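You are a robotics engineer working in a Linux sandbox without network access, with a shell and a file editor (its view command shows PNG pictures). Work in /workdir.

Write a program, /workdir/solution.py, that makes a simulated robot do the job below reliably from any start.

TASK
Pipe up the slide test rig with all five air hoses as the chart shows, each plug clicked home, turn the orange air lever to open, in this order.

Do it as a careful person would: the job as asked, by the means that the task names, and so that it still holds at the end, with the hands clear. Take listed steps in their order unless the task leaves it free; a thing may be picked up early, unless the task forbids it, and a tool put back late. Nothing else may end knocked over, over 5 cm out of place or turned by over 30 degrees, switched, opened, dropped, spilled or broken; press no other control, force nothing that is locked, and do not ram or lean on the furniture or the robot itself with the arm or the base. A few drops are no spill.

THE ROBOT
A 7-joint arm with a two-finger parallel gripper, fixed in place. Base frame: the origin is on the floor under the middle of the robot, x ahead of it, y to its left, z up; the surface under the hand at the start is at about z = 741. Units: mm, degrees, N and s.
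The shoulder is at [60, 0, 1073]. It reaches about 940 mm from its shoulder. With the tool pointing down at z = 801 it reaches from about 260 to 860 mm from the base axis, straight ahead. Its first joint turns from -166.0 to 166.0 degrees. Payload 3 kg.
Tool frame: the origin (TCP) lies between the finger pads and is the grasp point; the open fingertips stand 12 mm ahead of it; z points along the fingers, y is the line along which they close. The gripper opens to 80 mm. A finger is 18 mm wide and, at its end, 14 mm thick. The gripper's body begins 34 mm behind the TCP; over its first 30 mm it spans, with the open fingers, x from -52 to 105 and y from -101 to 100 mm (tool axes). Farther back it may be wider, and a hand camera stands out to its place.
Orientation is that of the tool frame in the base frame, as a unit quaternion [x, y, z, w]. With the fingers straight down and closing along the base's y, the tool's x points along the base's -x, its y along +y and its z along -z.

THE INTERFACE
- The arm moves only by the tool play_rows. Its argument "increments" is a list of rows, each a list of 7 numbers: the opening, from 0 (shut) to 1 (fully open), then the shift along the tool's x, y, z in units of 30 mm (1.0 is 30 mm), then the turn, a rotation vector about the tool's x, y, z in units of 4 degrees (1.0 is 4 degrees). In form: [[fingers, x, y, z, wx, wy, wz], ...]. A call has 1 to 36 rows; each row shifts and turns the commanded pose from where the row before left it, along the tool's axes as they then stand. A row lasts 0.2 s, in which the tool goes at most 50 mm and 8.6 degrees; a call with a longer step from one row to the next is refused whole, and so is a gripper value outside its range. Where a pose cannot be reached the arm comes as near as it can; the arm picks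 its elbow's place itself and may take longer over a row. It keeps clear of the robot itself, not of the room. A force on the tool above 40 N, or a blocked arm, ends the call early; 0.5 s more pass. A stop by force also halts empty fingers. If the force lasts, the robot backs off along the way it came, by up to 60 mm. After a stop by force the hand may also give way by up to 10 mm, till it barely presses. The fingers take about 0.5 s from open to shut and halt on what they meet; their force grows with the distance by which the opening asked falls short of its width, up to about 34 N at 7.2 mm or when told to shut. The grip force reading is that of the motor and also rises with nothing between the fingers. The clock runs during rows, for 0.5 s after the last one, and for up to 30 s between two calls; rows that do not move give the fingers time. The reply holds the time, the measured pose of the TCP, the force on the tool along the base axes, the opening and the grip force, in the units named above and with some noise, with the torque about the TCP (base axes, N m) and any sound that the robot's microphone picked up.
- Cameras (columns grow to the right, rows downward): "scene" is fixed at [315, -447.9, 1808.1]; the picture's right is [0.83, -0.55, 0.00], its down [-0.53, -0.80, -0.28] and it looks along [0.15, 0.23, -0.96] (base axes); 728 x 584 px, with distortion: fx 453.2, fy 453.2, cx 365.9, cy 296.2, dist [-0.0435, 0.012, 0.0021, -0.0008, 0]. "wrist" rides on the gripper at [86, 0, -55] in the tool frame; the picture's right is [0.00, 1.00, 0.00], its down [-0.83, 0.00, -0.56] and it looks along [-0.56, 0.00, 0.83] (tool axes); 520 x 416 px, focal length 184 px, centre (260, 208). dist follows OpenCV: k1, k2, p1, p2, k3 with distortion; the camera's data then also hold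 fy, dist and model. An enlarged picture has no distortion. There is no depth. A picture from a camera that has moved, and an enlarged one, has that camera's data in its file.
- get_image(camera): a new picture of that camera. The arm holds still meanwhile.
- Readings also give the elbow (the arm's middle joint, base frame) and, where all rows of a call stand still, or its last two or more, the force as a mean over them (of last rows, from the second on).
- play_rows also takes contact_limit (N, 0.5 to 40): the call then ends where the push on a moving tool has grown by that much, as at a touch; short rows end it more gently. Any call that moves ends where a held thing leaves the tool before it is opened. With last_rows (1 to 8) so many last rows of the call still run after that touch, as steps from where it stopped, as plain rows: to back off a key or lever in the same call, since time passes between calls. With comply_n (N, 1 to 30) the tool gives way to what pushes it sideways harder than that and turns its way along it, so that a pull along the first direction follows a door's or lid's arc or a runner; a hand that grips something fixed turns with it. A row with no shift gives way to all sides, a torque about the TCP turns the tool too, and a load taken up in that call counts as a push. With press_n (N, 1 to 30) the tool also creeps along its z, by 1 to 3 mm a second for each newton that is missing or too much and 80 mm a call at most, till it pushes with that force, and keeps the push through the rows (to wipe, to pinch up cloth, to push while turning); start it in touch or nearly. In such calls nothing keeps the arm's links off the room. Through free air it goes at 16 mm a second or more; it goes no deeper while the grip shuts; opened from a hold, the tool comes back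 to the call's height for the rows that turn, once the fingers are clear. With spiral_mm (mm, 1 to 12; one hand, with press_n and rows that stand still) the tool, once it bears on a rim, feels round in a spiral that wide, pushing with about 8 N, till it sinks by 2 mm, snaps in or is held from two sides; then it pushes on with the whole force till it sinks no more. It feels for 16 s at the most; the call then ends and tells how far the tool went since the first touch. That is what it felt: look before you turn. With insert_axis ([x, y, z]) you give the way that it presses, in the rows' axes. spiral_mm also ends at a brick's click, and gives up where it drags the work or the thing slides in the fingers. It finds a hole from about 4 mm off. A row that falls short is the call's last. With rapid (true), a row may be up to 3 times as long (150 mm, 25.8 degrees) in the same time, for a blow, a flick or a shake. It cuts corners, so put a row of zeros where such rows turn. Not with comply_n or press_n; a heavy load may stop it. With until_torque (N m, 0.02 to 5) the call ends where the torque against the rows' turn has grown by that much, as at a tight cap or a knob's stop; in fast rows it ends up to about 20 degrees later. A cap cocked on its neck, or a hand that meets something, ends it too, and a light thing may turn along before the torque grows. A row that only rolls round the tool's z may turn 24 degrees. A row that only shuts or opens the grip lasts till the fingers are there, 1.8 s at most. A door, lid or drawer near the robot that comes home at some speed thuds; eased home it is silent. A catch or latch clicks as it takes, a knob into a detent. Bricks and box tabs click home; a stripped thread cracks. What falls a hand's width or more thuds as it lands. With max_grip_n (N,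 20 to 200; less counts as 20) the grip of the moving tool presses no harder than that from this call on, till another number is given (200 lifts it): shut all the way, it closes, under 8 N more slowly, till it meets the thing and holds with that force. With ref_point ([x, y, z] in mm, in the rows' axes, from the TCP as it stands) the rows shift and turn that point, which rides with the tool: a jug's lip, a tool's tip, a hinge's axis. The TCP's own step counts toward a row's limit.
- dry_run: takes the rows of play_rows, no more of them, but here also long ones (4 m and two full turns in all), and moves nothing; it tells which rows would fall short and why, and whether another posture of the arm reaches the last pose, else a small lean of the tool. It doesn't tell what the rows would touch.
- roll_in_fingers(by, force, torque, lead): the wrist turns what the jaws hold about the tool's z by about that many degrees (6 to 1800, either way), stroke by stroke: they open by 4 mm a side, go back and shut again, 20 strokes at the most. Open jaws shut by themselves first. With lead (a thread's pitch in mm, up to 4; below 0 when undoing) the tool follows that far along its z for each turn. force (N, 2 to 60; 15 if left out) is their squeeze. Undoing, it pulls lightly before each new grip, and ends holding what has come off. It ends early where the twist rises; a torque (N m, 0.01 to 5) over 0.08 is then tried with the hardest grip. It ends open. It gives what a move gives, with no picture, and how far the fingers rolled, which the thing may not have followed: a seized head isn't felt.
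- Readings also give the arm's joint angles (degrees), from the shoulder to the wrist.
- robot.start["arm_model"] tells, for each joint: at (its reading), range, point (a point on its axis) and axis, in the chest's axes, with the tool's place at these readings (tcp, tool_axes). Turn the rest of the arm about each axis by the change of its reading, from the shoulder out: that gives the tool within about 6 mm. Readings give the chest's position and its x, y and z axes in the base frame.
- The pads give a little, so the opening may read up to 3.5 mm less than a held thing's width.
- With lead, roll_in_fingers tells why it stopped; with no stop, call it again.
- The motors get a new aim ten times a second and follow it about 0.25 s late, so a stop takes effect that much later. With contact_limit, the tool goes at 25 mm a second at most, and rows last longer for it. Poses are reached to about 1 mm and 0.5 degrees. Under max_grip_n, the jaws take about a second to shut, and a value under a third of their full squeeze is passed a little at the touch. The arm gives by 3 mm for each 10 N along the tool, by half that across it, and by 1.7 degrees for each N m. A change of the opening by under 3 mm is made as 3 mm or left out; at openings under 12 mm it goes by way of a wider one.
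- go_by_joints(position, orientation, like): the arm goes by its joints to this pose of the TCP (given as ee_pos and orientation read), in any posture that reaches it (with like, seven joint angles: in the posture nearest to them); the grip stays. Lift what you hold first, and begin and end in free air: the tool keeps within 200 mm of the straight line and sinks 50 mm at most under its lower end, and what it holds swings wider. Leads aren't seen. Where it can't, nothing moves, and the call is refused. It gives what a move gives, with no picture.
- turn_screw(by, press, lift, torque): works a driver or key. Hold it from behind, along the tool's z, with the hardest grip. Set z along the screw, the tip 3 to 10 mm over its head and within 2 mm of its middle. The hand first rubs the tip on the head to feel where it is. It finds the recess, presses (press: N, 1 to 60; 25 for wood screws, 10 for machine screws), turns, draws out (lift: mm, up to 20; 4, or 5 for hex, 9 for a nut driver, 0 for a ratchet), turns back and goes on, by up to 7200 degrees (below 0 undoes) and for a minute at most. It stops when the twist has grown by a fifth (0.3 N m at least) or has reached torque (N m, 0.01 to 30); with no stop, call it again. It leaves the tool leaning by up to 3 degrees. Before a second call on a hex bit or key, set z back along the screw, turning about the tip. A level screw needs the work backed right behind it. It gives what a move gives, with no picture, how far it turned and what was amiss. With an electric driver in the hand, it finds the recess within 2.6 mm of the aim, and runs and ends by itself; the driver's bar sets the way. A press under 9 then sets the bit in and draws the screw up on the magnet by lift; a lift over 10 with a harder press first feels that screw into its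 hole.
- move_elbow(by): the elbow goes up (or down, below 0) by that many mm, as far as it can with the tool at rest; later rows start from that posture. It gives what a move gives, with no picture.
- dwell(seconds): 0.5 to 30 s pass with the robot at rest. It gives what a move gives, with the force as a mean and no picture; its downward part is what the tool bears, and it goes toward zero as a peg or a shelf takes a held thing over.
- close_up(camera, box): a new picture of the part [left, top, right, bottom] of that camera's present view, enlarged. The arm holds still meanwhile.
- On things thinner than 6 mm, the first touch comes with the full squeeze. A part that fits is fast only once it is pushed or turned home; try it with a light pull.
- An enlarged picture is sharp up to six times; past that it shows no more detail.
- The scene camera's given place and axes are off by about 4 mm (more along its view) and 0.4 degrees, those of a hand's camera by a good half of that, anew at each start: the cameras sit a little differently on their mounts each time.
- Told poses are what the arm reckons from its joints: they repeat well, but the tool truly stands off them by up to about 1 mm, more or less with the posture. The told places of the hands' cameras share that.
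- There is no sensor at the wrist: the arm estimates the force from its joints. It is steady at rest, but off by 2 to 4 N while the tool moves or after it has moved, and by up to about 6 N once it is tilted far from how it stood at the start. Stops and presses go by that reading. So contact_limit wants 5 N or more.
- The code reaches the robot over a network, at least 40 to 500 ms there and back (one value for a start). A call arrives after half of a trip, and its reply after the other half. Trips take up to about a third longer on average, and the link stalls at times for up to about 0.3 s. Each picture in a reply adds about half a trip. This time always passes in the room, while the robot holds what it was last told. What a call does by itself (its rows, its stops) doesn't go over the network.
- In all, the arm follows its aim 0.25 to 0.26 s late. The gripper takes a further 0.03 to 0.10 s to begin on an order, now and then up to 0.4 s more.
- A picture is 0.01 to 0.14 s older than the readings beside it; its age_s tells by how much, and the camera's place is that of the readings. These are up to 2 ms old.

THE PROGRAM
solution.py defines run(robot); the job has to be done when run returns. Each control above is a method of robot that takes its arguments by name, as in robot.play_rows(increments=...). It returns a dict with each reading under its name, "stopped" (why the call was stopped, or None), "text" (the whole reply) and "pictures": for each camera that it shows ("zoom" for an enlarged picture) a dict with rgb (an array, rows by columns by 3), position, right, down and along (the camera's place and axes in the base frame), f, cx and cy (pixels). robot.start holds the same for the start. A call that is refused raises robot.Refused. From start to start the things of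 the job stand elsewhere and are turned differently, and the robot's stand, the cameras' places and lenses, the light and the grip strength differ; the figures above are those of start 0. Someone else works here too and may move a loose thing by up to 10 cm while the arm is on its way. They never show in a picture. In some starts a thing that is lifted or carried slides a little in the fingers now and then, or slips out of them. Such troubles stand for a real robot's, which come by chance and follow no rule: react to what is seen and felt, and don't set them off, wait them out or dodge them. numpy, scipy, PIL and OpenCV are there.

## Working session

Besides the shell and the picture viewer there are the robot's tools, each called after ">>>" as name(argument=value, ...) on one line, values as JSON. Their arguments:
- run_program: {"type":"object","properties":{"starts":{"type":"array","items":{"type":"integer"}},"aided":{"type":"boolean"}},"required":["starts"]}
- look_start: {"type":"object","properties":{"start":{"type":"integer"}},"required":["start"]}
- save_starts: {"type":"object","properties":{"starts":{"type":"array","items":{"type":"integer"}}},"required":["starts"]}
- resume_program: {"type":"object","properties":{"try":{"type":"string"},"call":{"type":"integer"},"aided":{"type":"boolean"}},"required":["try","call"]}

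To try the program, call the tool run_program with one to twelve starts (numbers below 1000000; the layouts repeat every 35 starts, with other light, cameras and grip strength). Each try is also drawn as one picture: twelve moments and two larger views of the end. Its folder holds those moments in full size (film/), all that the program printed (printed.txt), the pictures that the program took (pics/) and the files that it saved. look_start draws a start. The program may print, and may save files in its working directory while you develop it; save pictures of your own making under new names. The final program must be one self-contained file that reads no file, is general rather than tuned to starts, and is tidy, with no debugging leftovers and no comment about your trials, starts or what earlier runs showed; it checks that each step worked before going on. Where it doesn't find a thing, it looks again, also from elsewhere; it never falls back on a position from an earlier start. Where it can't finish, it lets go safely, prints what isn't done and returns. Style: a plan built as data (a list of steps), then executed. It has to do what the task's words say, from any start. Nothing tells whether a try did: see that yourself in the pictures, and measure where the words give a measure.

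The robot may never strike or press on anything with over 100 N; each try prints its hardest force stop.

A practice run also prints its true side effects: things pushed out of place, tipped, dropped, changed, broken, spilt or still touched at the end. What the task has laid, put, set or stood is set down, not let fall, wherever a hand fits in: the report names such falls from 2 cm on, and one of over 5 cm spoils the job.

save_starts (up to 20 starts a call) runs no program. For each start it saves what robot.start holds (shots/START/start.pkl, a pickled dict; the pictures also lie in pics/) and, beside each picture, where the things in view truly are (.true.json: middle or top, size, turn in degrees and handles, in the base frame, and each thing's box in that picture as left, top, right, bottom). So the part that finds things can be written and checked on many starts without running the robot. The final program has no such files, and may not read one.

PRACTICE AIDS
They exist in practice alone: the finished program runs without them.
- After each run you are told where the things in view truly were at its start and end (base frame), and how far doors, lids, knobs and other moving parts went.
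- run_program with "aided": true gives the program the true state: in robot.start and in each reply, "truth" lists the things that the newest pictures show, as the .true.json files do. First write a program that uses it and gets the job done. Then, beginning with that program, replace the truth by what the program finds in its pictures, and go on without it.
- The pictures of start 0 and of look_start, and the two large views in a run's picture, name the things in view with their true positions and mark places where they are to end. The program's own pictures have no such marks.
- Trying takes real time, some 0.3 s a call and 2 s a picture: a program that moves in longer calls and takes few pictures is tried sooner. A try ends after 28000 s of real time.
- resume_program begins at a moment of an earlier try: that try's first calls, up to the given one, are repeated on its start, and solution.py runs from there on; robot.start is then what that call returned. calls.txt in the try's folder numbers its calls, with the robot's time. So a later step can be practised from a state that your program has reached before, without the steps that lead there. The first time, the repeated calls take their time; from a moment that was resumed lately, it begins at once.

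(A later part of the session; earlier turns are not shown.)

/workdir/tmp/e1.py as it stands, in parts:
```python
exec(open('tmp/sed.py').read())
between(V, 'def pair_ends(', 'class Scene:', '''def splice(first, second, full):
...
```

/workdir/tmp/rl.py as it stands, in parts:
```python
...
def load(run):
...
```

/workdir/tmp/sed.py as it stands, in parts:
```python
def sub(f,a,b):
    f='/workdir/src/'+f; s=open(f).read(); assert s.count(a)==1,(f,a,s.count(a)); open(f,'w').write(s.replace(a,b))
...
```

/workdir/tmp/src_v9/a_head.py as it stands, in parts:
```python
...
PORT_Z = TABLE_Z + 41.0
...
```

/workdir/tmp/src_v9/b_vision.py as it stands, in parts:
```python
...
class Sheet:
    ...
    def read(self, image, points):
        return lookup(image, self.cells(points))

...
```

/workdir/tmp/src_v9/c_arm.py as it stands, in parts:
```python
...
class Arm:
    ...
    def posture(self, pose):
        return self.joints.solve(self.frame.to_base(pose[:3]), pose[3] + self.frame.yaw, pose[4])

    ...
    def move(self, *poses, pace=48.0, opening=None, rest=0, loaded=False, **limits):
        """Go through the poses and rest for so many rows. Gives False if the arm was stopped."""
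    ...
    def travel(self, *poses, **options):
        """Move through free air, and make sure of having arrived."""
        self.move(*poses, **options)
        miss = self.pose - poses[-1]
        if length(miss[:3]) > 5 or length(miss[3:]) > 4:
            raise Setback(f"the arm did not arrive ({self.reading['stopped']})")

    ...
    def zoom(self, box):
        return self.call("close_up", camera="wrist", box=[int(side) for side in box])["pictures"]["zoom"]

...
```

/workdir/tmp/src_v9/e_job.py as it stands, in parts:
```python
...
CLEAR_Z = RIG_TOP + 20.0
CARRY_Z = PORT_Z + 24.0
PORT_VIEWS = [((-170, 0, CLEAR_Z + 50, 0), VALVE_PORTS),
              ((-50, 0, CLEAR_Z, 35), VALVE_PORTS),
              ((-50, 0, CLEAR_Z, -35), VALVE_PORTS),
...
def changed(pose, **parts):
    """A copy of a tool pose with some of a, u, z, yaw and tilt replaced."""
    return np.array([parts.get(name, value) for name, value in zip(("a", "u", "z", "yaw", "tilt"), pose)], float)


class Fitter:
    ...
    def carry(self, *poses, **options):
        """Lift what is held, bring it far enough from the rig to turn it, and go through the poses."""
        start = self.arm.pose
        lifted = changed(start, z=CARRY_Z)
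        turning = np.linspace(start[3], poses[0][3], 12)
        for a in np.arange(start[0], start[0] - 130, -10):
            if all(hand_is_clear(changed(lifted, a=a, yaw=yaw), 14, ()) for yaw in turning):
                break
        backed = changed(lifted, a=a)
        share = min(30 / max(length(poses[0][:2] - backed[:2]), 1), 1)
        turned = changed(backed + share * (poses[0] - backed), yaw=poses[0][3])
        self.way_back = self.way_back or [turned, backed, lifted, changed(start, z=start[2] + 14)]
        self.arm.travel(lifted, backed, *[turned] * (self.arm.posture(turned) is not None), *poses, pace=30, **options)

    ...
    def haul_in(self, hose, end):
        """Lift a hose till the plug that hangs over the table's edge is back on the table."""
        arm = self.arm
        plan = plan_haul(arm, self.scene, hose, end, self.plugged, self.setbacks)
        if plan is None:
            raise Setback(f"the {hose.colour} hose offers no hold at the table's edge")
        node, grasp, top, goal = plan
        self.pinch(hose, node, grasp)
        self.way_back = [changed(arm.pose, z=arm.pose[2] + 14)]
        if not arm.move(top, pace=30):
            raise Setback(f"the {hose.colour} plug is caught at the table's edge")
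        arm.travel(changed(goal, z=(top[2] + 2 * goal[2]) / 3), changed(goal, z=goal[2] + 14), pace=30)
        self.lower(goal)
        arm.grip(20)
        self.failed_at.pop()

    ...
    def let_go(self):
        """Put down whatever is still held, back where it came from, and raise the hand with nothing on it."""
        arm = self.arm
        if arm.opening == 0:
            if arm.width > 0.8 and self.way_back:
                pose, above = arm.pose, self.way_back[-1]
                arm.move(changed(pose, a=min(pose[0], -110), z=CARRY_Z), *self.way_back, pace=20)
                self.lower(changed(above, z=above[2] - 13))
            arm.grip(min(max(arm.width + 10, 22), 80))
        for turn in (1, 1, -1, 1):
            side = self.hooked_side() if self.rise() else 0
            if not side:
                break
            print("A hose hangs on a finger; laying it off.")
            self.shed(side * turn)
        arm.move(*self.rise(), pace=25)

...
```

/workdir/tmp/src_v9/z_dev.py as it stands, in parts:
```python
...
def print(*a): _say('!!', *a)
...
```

>>> resume_program(try="047_start213", call=171, aided=true)

```text
start 213: the program ran to its end; ended at 263 s after 16 calls; force stops 0; side effects: ah blue1 hose is still touched; picture: runs/048_start213/film.png
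truly, at the start (base frame, mm): red air hose middle [294.0, 281.0, 744.0]; red hose plug middle [383.0, 151.0, 748.0], turned -167.0 degrees; red hose plug middle [426.0, 160.0, 748.0], turned -167.0 degrees; yellow air hose middle [252.0, 409.0, 744.0]; yellow hose plug middle [368.0, 334.0, 748.0], turned -114.0 degrees; yellow hose plug middle [385.0, 374.0, 748.0], turned -114.0 degrees; blue air hose middle [239.0, 594.0, 744.0]; blue hose plug middle [299.0, 509.0, 748.0], turned -133.0 degrees; blue hose plug middle [328.0, 541.0, 748.0], turned -132.0 degrees; yellow air hose middle [548.0, 123.0, 744.0]; yellow hose plug middle [457.0, 227.0, 748.0], turned 32.0 degrees; yellow hose plug middle [495.0, 250.0, 748.0], turned 32.0 degrees; blue air hose middle [669.0, 73.0, 745.0]; blue hose plug middle [626.0, 166.0, 748.0], turned 12.0 degrees; blue hose plug middle [668.0, 176.0, 748.0], turned 12.0 degrees; orange air lever middle [377.0, 594.0, 836.0], turned to 0.0 degrees (shut 0.0, open 90.0)
truly, at the end (base frame, mm): red air hose middle [294.0, 281.0, 744.0]; yellow air hose middle [378.0, 363.0, 757.0]; yellow hose plug middle [546.0, 369.0, 782.0], turned -45.0 degrees; yellow hose plug middle [394.0, 521.0, 782.0], turned -45.0 degrees; blue air hose middle [56.0, 497.0, 751.0]; blue hose plug middle [166.0, 515.0, 749.0], turned 139.0 degrees; blue hose plug middle [-54.0, 602.0, 747.0], turned -136.0 degrees; yellow air hose middle [586.0, 176.0, 756.0]; yellow hose plug middle [595.0, 319.0, 782.0], turned -45.0 degrees; yellow hose plug middle [747.0, 167.0, 782.0], turned -45.0 degrees; blue air hose middle [577.0, 207.0, 765.0]; blue hose plug middle [620.0, 295.0, 782.0], turned -45.0 degrees; blue hose plug middle [691.0, 224.0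, 782.0], turned -45.0 degrees; orange air lever middle [377.0, 594.0, 836.0], turned to 0.0 degrees (shut 0.0, open 90.0)
truly, parts that move: orange air lever turns from 0 (shut) to 90 (open) degrees: 0 at the start, 0 to 0 on the way, 0 at the end
every row is in reach
254.3 [178.9, 577.2, 804.9] [-0.534, 0.839, 0.057, 0.089] [46.2, 34.9, 28.8, 122.0, -51.2, 21.7, 51.1] [0.4, -0.2, -1.1] 2.7 None
255.3 [158.8, 557.5, 804.6] [-0.534, 0.841, 0.046, 0.073] [45.8, 32.8, 30.3, 125.8, -49.7, 22.2, 51.6] [0.6, 0.9, 0.1] 2.7 None
256.2 [139.2, 537.1, 804.2] [-0.535, 0.842, 0.039, 0.058] [45.5, 30.8, 31.7, 129.5, -48.2, 22.4, 52.3] [0.7, -0.5, -0.2] 2.7 None
257.1 [119.4, 517.2, 804.0] [-0.536, 0.843, 0.028, 0.046] [45.5, 28.7, 33.1, 133.0, -46.9, 22.7, 53.2] [-0.3, 1.0, 1.1] 2.7 None
258.5 [99.1, 497.4, 804.4] [-0.538, 0.842, 0.02, 0.03] [44.7, 27.0, 35.4, 136.4, -44.6, 23.1, 52.9] [1.5, 1.3, 0.4] 2.7 None
259.4 [90.8, 482.1, 804.7] [-0.537, 0.843, 0.012, 0.023] [44.4, 25.4, 36.4, 138.8, -43.6, 23.1, 53.4] [23.7, 16.6, -6.2] 2.7 None
260.9 [59.0, 457.2, 804.5] [-0.537, 0.844, -0.002, 0.002] [44.2, 23.7, 39.8, 142.4, -40.0, 24.0, 54.1] [-0.6, -0.7, -0.4] 2.7 None
262.2 [58.9, 456.9, 788.2] [-0.537, 0.844, -0.001, 0.002] [46.9, 26.2, 36.3, 141.5, -43.6, 22.6, 56.6] [-0.1, -0.2, 2.6] 2.7 None
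263.1 [59.0, 457.3, 772.8] [-0.537, 0.844, -0.001, 0.002] [49.6, 28.7, 33.0, 140.3, -46.8, 21.3, 59.1] [-1.2, 0.2, 2.4] 2.7 None
```

```bash
cd /workdir; ls runs/048_start213/pics | grep png; python3 - <<'EOF'
import cv2,glob,numpy as np
fs=sorted(glob.glob('runs/048_start213/pics/*.png'))[-6:]
sc=[cv2.resize(cv2.imread(f)[150:560,0:512],(520,416)) for f in fs if 'scene' in f]; wr=[cv2.imread(f) for f in fs if 'wrist' in f]
cv2.imwrite('tmp/m.png',np.vstack([np.hstack(sc),np.hstack(wr)]))
EOF
```

```text
210_scene.png
211_wrist.png
214_scene.png
215_wrist.png
217_scene.png
218_wrist.png
```

View /workdir/tmp/m.png

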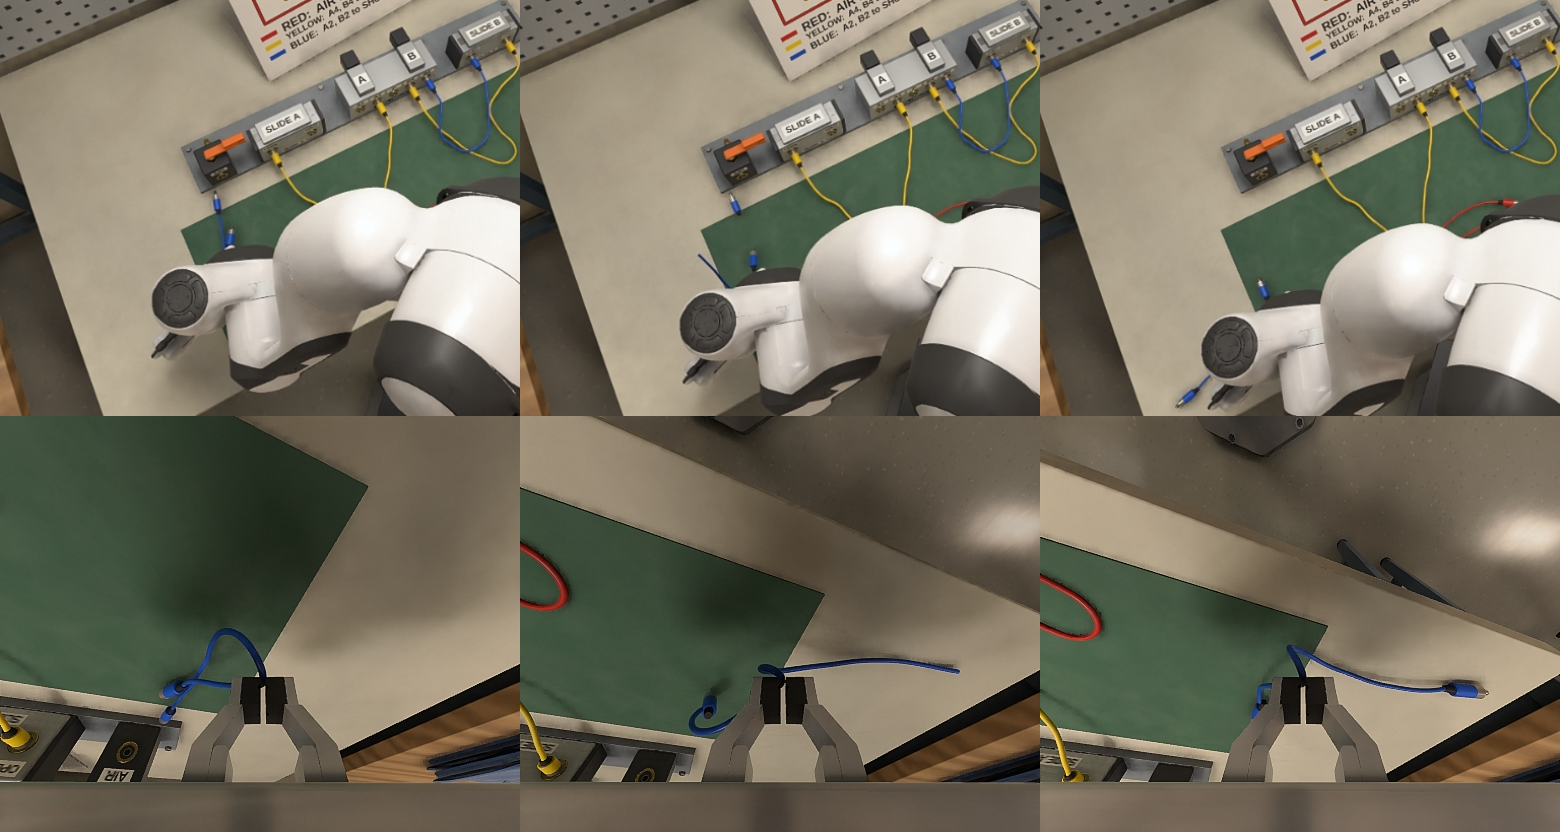

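```bash
cd /workdir; python3 - <<'EOF'
import pickle
start,log=pickle.load(open('runs/047_start213/log.pkl','rb'))
rows=log[171][1]['increments']
open('solution.py','w').write(f'''
import numpy as np
ROWS={rows!r}
def run(robot):
    def go(rows):
        r=robot.play_rows(increments=rows)
        z=robot.close_up(camera='scene',box=[160,290,281,387])
        print(r['time'],r['ee_pos'],r['contact_force'],r['stopped'],[(t['centre'],t.get('yaw'),t.get('tilt')) for t in z['truth'] if 'blue hose plug' in t['name']][:2])
    go(ROWS[:12]);go(ROWS[12:13]);go(ROWS[13:14])
    for k in range(14,17):
        half=[ROWS[k][0]]+[x/2 for x in ROWS[k][1:]]
        go([half]); go([half])
''')
EOF
```

```text
(no output)
```

>>> resume_program(try="047_start213", call=171, aided=true)

```text
start 213: the program ran to its end; ended at 264 s after 18 calls; force stops 0; side effects: ah blue1 hose is still touched; picture: runs/049_start213/film.png
truly, at the start (base frame, mm): red air hose middle [294.0, 281.0, 744.0]; red hose plug middle [383.0, 151.0, 748.0], turned -167.0 degrees; red hose plug middle [426.0, 160.0, 748.0], turned -167.0 degrees; yellow air hose middle [252.0, 409.0, 744.0]; yellow hose plug middle [368.0, 334.0, 748.0], turned -114.0 degrees; yellow hose plug middle [385.0, 374.0, 748.0], turned -114.0 degrees; blue air hose middle [239.0, 594.0, 744.0]; blue hose plug middle [299.0, 509.0, 748.0], turned -133.0 degrees; blue hose plug middle [328.0, 541.0, 748.0], turned -132.0 degrees; yellow air hose middle [548.0, 123.0, 744.0]; yellow hose plug middle [457.0, 227.0, 748.0], turned 32.0 degrees; yellow hose plug middle [495.0, 250.0, 748.0], turned 32.0 degrees; blue air hose middle [669.0, 73.0, 745.0]; blue hose plug middle [626.0, 166.0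, 748.0], turned 12.0 degrees; blue hose plug middle [668.0, 176.0, 748.0], turned 12.0 degrees; orange air lever middle [377.0, 594.0, 836.0], turned to 0.0 degrees (shut 0.0, open 90.0)
truly, at the end (base frame, mm): red air hose middle [294.0, 281.0, 744.0]; red hose plug middle [426.0, 160.0, 748.0], turned -167.0 degrees; yellow air hose middle [378.0, 363.0, 757.0]; yellow hose plug middle [546.0, 369.0, 782.0], turned -45.0 degrees; yellow hose plug middle [394.0, 521.0, 782.0], turned -45.0 degrees; blue air hose middle [137.0, 511.0, 762.0]; blue hose plug middle [186.0, 527.0, 749.0], turned 110.0 degrees; blue hose plug middle [244.0, 596.0, 749.0], turned 126.0 degrees; yellow air hose middle [586.0, 176.0, 756.0]; yellow hose plug middle [595.0, 319.0, 782.0], turned -45.0 degrees; yellow hose plug middle [747.0, 167.0, 782.0], turned -45.0 degrees; blue air hose middle [577.0, 207.0, 765.0]; blue hose plug middle [620.0, 295.0, 782.0], turned -45.0 degrees; blue hose plug middle [691.0, 224.0, 782.0], turned -45.0 degrees; orange air lever middle [377.0, 594.0, 836.0], turned to 0.0 degrees (shut 0.0, open 90.0)
truly, parts that move: orange air lever turns from 0 (shut) to 90 (open) degrees: 0 at the start, 0 to 0 on the way, 0 at the end
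254.1 [178.7, 577.8, 805.0] [-0.4, 0.1, 0.6] None [([288.0, 551.0, 749.0], 57.0, 90), ([329.0, 560.0, 747.0], 102.0, 90)]
255.5 [158.1, 557.7, 804.3] [0.1, 1.4, 1.4] None [([275.0, 551.0, 749.0], 74.0, 89), ([313.0, 577.0, 746.0], 100.0, 90)]
256.6 [139.0, 537.0, 804.0] [-0.7, 1.5, 1.4] None [([258.0, 551.0, 750.0], 83.0, 86), ([288.0, 603.0, 746.0], 123.0, 90)]
257.8 [128.9, 526.9, 804.2] [-0.4, -0.6, 1.3] None [([247.0, 550.0, 749.0], 91.0, 87), ([288.0, 603.0, 746.0], 123.0, 90)]
258.9 [119.0, 516.8, 804.4] [-0.1, -1.0, 0.7] None [([236.0, 548.0, 750.0], 95.0, 85), ([288.0, 603.0, 746.0], 123.0, 90)]
260.1 [109.4, 507.2, 804.6] [1.0, -1.2, 1.7] None [([226.0, 545.0, 751.0], 97.0, 81), ([288.0, 603.0, 746.0], 124.0, 90)]
261.2 [99.2, 497.0, 805.4] [1.2, 0.5, 1.8] None [([213.0, 540.0, 752.0], 100.0, 72), ([286.0, 605.0, 747.0], 135.0, 93)]
262.4 [94.2, 488.8, 805.3] [9.2, 7.2, -0.6] None [([260.0, 603.0, 757.0], 130.0, 96), ([620.0, 295.0, 782.0], -45.0, 90)]
263.5 [79.0, 476.4, 805.3] [-0.2, 0.5, 1.1] None [([244.0, 596.0, 749.0], 126.0, 90), ([620.0, 295.0, 782.0], -45.0, 90)]
```

```bash
cd /workdir; python3 - <<'EOF'
import cv2,glob,numpy as np
fs=sorted(glob.glob('runs/049_start213/pics/*zoom.png'))[-9:]
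L=[cv2.resize(cv2.imread(f),(364,292)) for f in fs]+[np.zeros((292,364,3),'u1')]
cv2.imwrite('tmp/m.png',np.vstack([np.hstack(L[:5]),np.hstack(L[5:])]))
EOF
```

```text
(no output)
```

View /workdir/tmp/m.png

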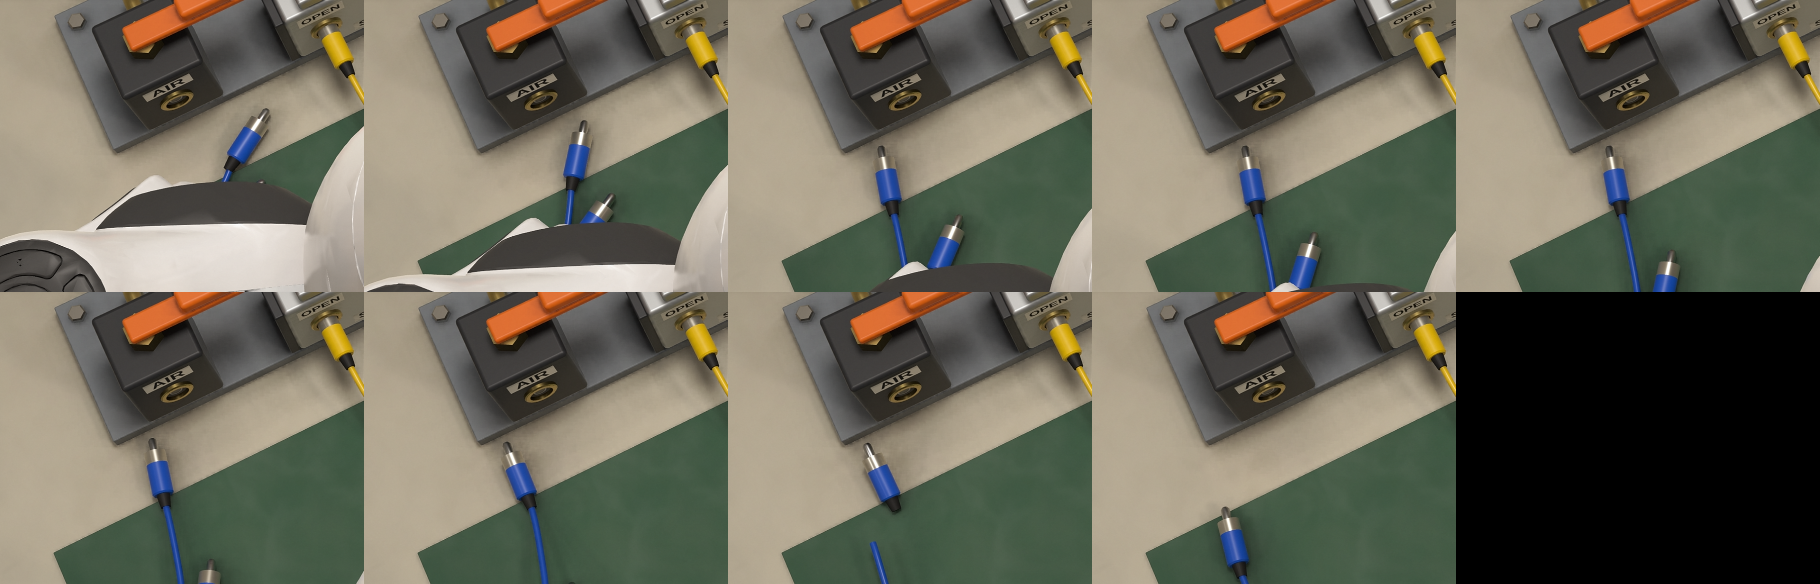

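```bash
cd /workdir; cat > tmp/mkp.py <<'EOF'
import pickle,sys
start,log=pickle.load(open('runs/047_start213/log.pkl','rb'))
rows=log[171][1]['increments']
open('solution.py','w').write(f'''
import numpy as np
ROWS={rows!r}
def run(robot):
    n={sys.argv[1]}
    rows=ROWS[:12]+[[r[0]]+[x/n for x in r[1:]] for r in ROWS[12:18] for _ in range(n)]+ROWS[18:]
    r=robot.play_rows(increments=rows)
    print(r['time'],r['ee_pos'],r['contact_force'],r['stopped'])
''')
EOF
python3 tmp/mkp.py 2
```

```text
(no output)
```

>>> resume_program(try="047_start213", call=171)

```text
start 213: the program ran to its end; ended at 257 s after 1 calls; force stops 0; side effects: ah blue1 hose is still touched; picture: runs/050_start213/film.png
truly, at the start (base frame, mm): red air hose middle [294.0, 281.0, 744.0]; red hose plug middle [383.0, 151.0, 748.0], turned -167.0 degrees; red hose plug middle [426.0, 160.0, 748.0], turned -167.0 degrees; yellow air hose middle [252.0, 409.0, 744.0]; yellow hose plug middle [368.0, 334.0, 748.0], turned -114.0 degrees; yellow hose plug middle [385.0, 374.0, 748.0], turned -114.0 degrees; blue air hose middle [239.0, 594.0, 744.0]; blue hose plug middle [299.0, 509.0, 748.0], turned -133.0 degrees; blue hose plug middle [328.0, 541.0, 748.0], turned -132.0 degrees; yellow air hose middle [548.0, 123.0, 744.0]; yellow hose plug middle [457.0, 227.0, 748.0], turned 32.0 degrees; yellow hose plug middle [495.0, 250.0, 748.0], turned 32.0 degrees; blue air hose middle [669.0, 73.0, 745.0]; blue hose plug middle [626.0, 166.0, 748.0], turned 12.0 degrees; blue hose plug middle [668.0, 176.0, 748.0], turned 12.0 degrees; orange air lever middle [377.0, 594.0, 836.0], turned to 0.0 degrees (shut 0.0, open 90.0)
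truly, at the end (base frame, mm): red air hose middle [294.0, 281.0, 744.0]; yellow air hose middle [378.0, 363.0, 757.0]; yellow hose plug middle [546.0, 369.0, 782.0], turned -45.0 degrees; yellow hose plug middle [394.0, 521.0, 782.0], turned -45.0 degrees; blue air hose middle [72.0, 500.0, 751.0]; blue hose plug middle [174.0, 513.0, 749.0], turned 120.0 degrees; blue hose plug middle [45.0, 636.0, 747.0], turned -176.0 degrees; yellow air hose middle [586.0, 176.0, 756.0]; yellow hose plug middle [595.0, 319.0, 782.0], turned -45.0 degrees; yellow hose plug middle [747.0, 167.0, 782.0], turned -45.0 degrees; blue air hose middle [577.0, 207.0, 765.0]; blue hose plug middle [620.0, 295.0, 782.0], turned -45.0 degrees; blue hose plug middle [691.0, 224.0, 782.0], turned -45.0 degrees; orange air lever middle [377.0, 594.0, 836.0], turned to 0.0 degrees (shut 0.0, open 90.0)
truly, parts that move: orange air lever turns from 0 (shut) to 90 (open) degrees: 0 at the start, 0 to 0 on the way, 0 at the end
256.9 [59.2, 456.6, 774.3] [-1.2, 0.2, 0.9] None
```

```bash
cd /workdir; python3 - <<'EOF'
exec(open('tmp/sed.py').read())
sub(J,'CARRY_Z = PORT_Z + 24.0\n','CARRY_Z = PORT_Z + 24.0\nDRAG_PACE = 12.0    # mm a row; slow enough for a stop by force to come in time if a trailing plug catches\n')
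sub(J,'''        self.arm.travel(lifted, backed, *[turned] * (self.arm.posture(turned) is not None), *poses, pace=30, **options)''',
'''        stops = [lifted, backed] + [turned] * (self.arm.posture(turned) is not None)
        self.arm.travel(*stops, *poses, pace=DRAG_PACE, **options)''')
sub(J,'if not arm.move(top, pace=30):','if not arm.move(top, pace=DRAG_PACE):')
sub(J,'changed(goal, z=goal[2] + 14), pace=30)','changed(goal, z=goal[2] + 14), pace=DRAG_PACE)')
sub(J,'*self.way_back, pace=20)','*self.way_back, pace=DRAG_PACE)')
EOF
tmp/mk.sh; grep -n "pace" src/e_job.py | cut -c1-150; awk 'length>120{print FILENAME": "FNR": "length}' src/[a-e]*.py
```

```text
1804 solution.py
163:                   pace=(48, 40, 16), opening=grasp.opening)
176:        free = arm.move(changed(pose, z=pose[2] + 4), changed(pose, z=pose[2] - feel), pace=(5, 1.1), contact_limit=6)
184:        turning = np.linspace(start[3], poses[0][3], 12)
193:        self.arm.travel(*stops, *poses, pace=DRAG_PACE, **options)
246:        if not arm.move(top, pace=DRAG_PACE):
248:        arm.travel(changed(goal, z=(top[2] + 2 * goal[2]) / 3), changed(goal, z=goal[2] + 14), pace=DRAG_PACE)
343:            arm.travel(changed(home, a=home[0] - 20), front, pace=10, loaded=True, rest=1)
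350:        if not arm.move(changed(home, a=home[0] - 15), changed(home, a=home[0] - 5), pace=(10, 2.5)):
355:            arm.move(changed(home, a=home[0] + depth), pace=2.5, loaded=True)
357:                arm.move(changed(arm.aim, a=arm.pose[0] - 1), pace=5, loaded=True)
370:        arm.move(pose, pace=5, contact_limit=6)
378:        arm.travel(changed(arm.pose, a=-68), pace=8)
388:            arm.move(changed(arm.pose, z=arm.pose[2] + 34), pace=20)
405:        arm.move(changed(start, z=pose[2]), start, pace=15)
407:        arm.move(end, pace=8)
421:                arm.move(changed(pose, a=min(pose[0], -110), z=CARRY_Z), *self.way_back, pace=DRAG_PACE)
430:        arm.move(*self.rise(), pace=25)
537:               for turned in np.linspace(angle, 92, 16)]
539:        arm.move(arc[0], pace=5, contact_limit=8)
544:        arm.move(changed(arm.pose, z=LEVER_Z + 60), pace=20)
```

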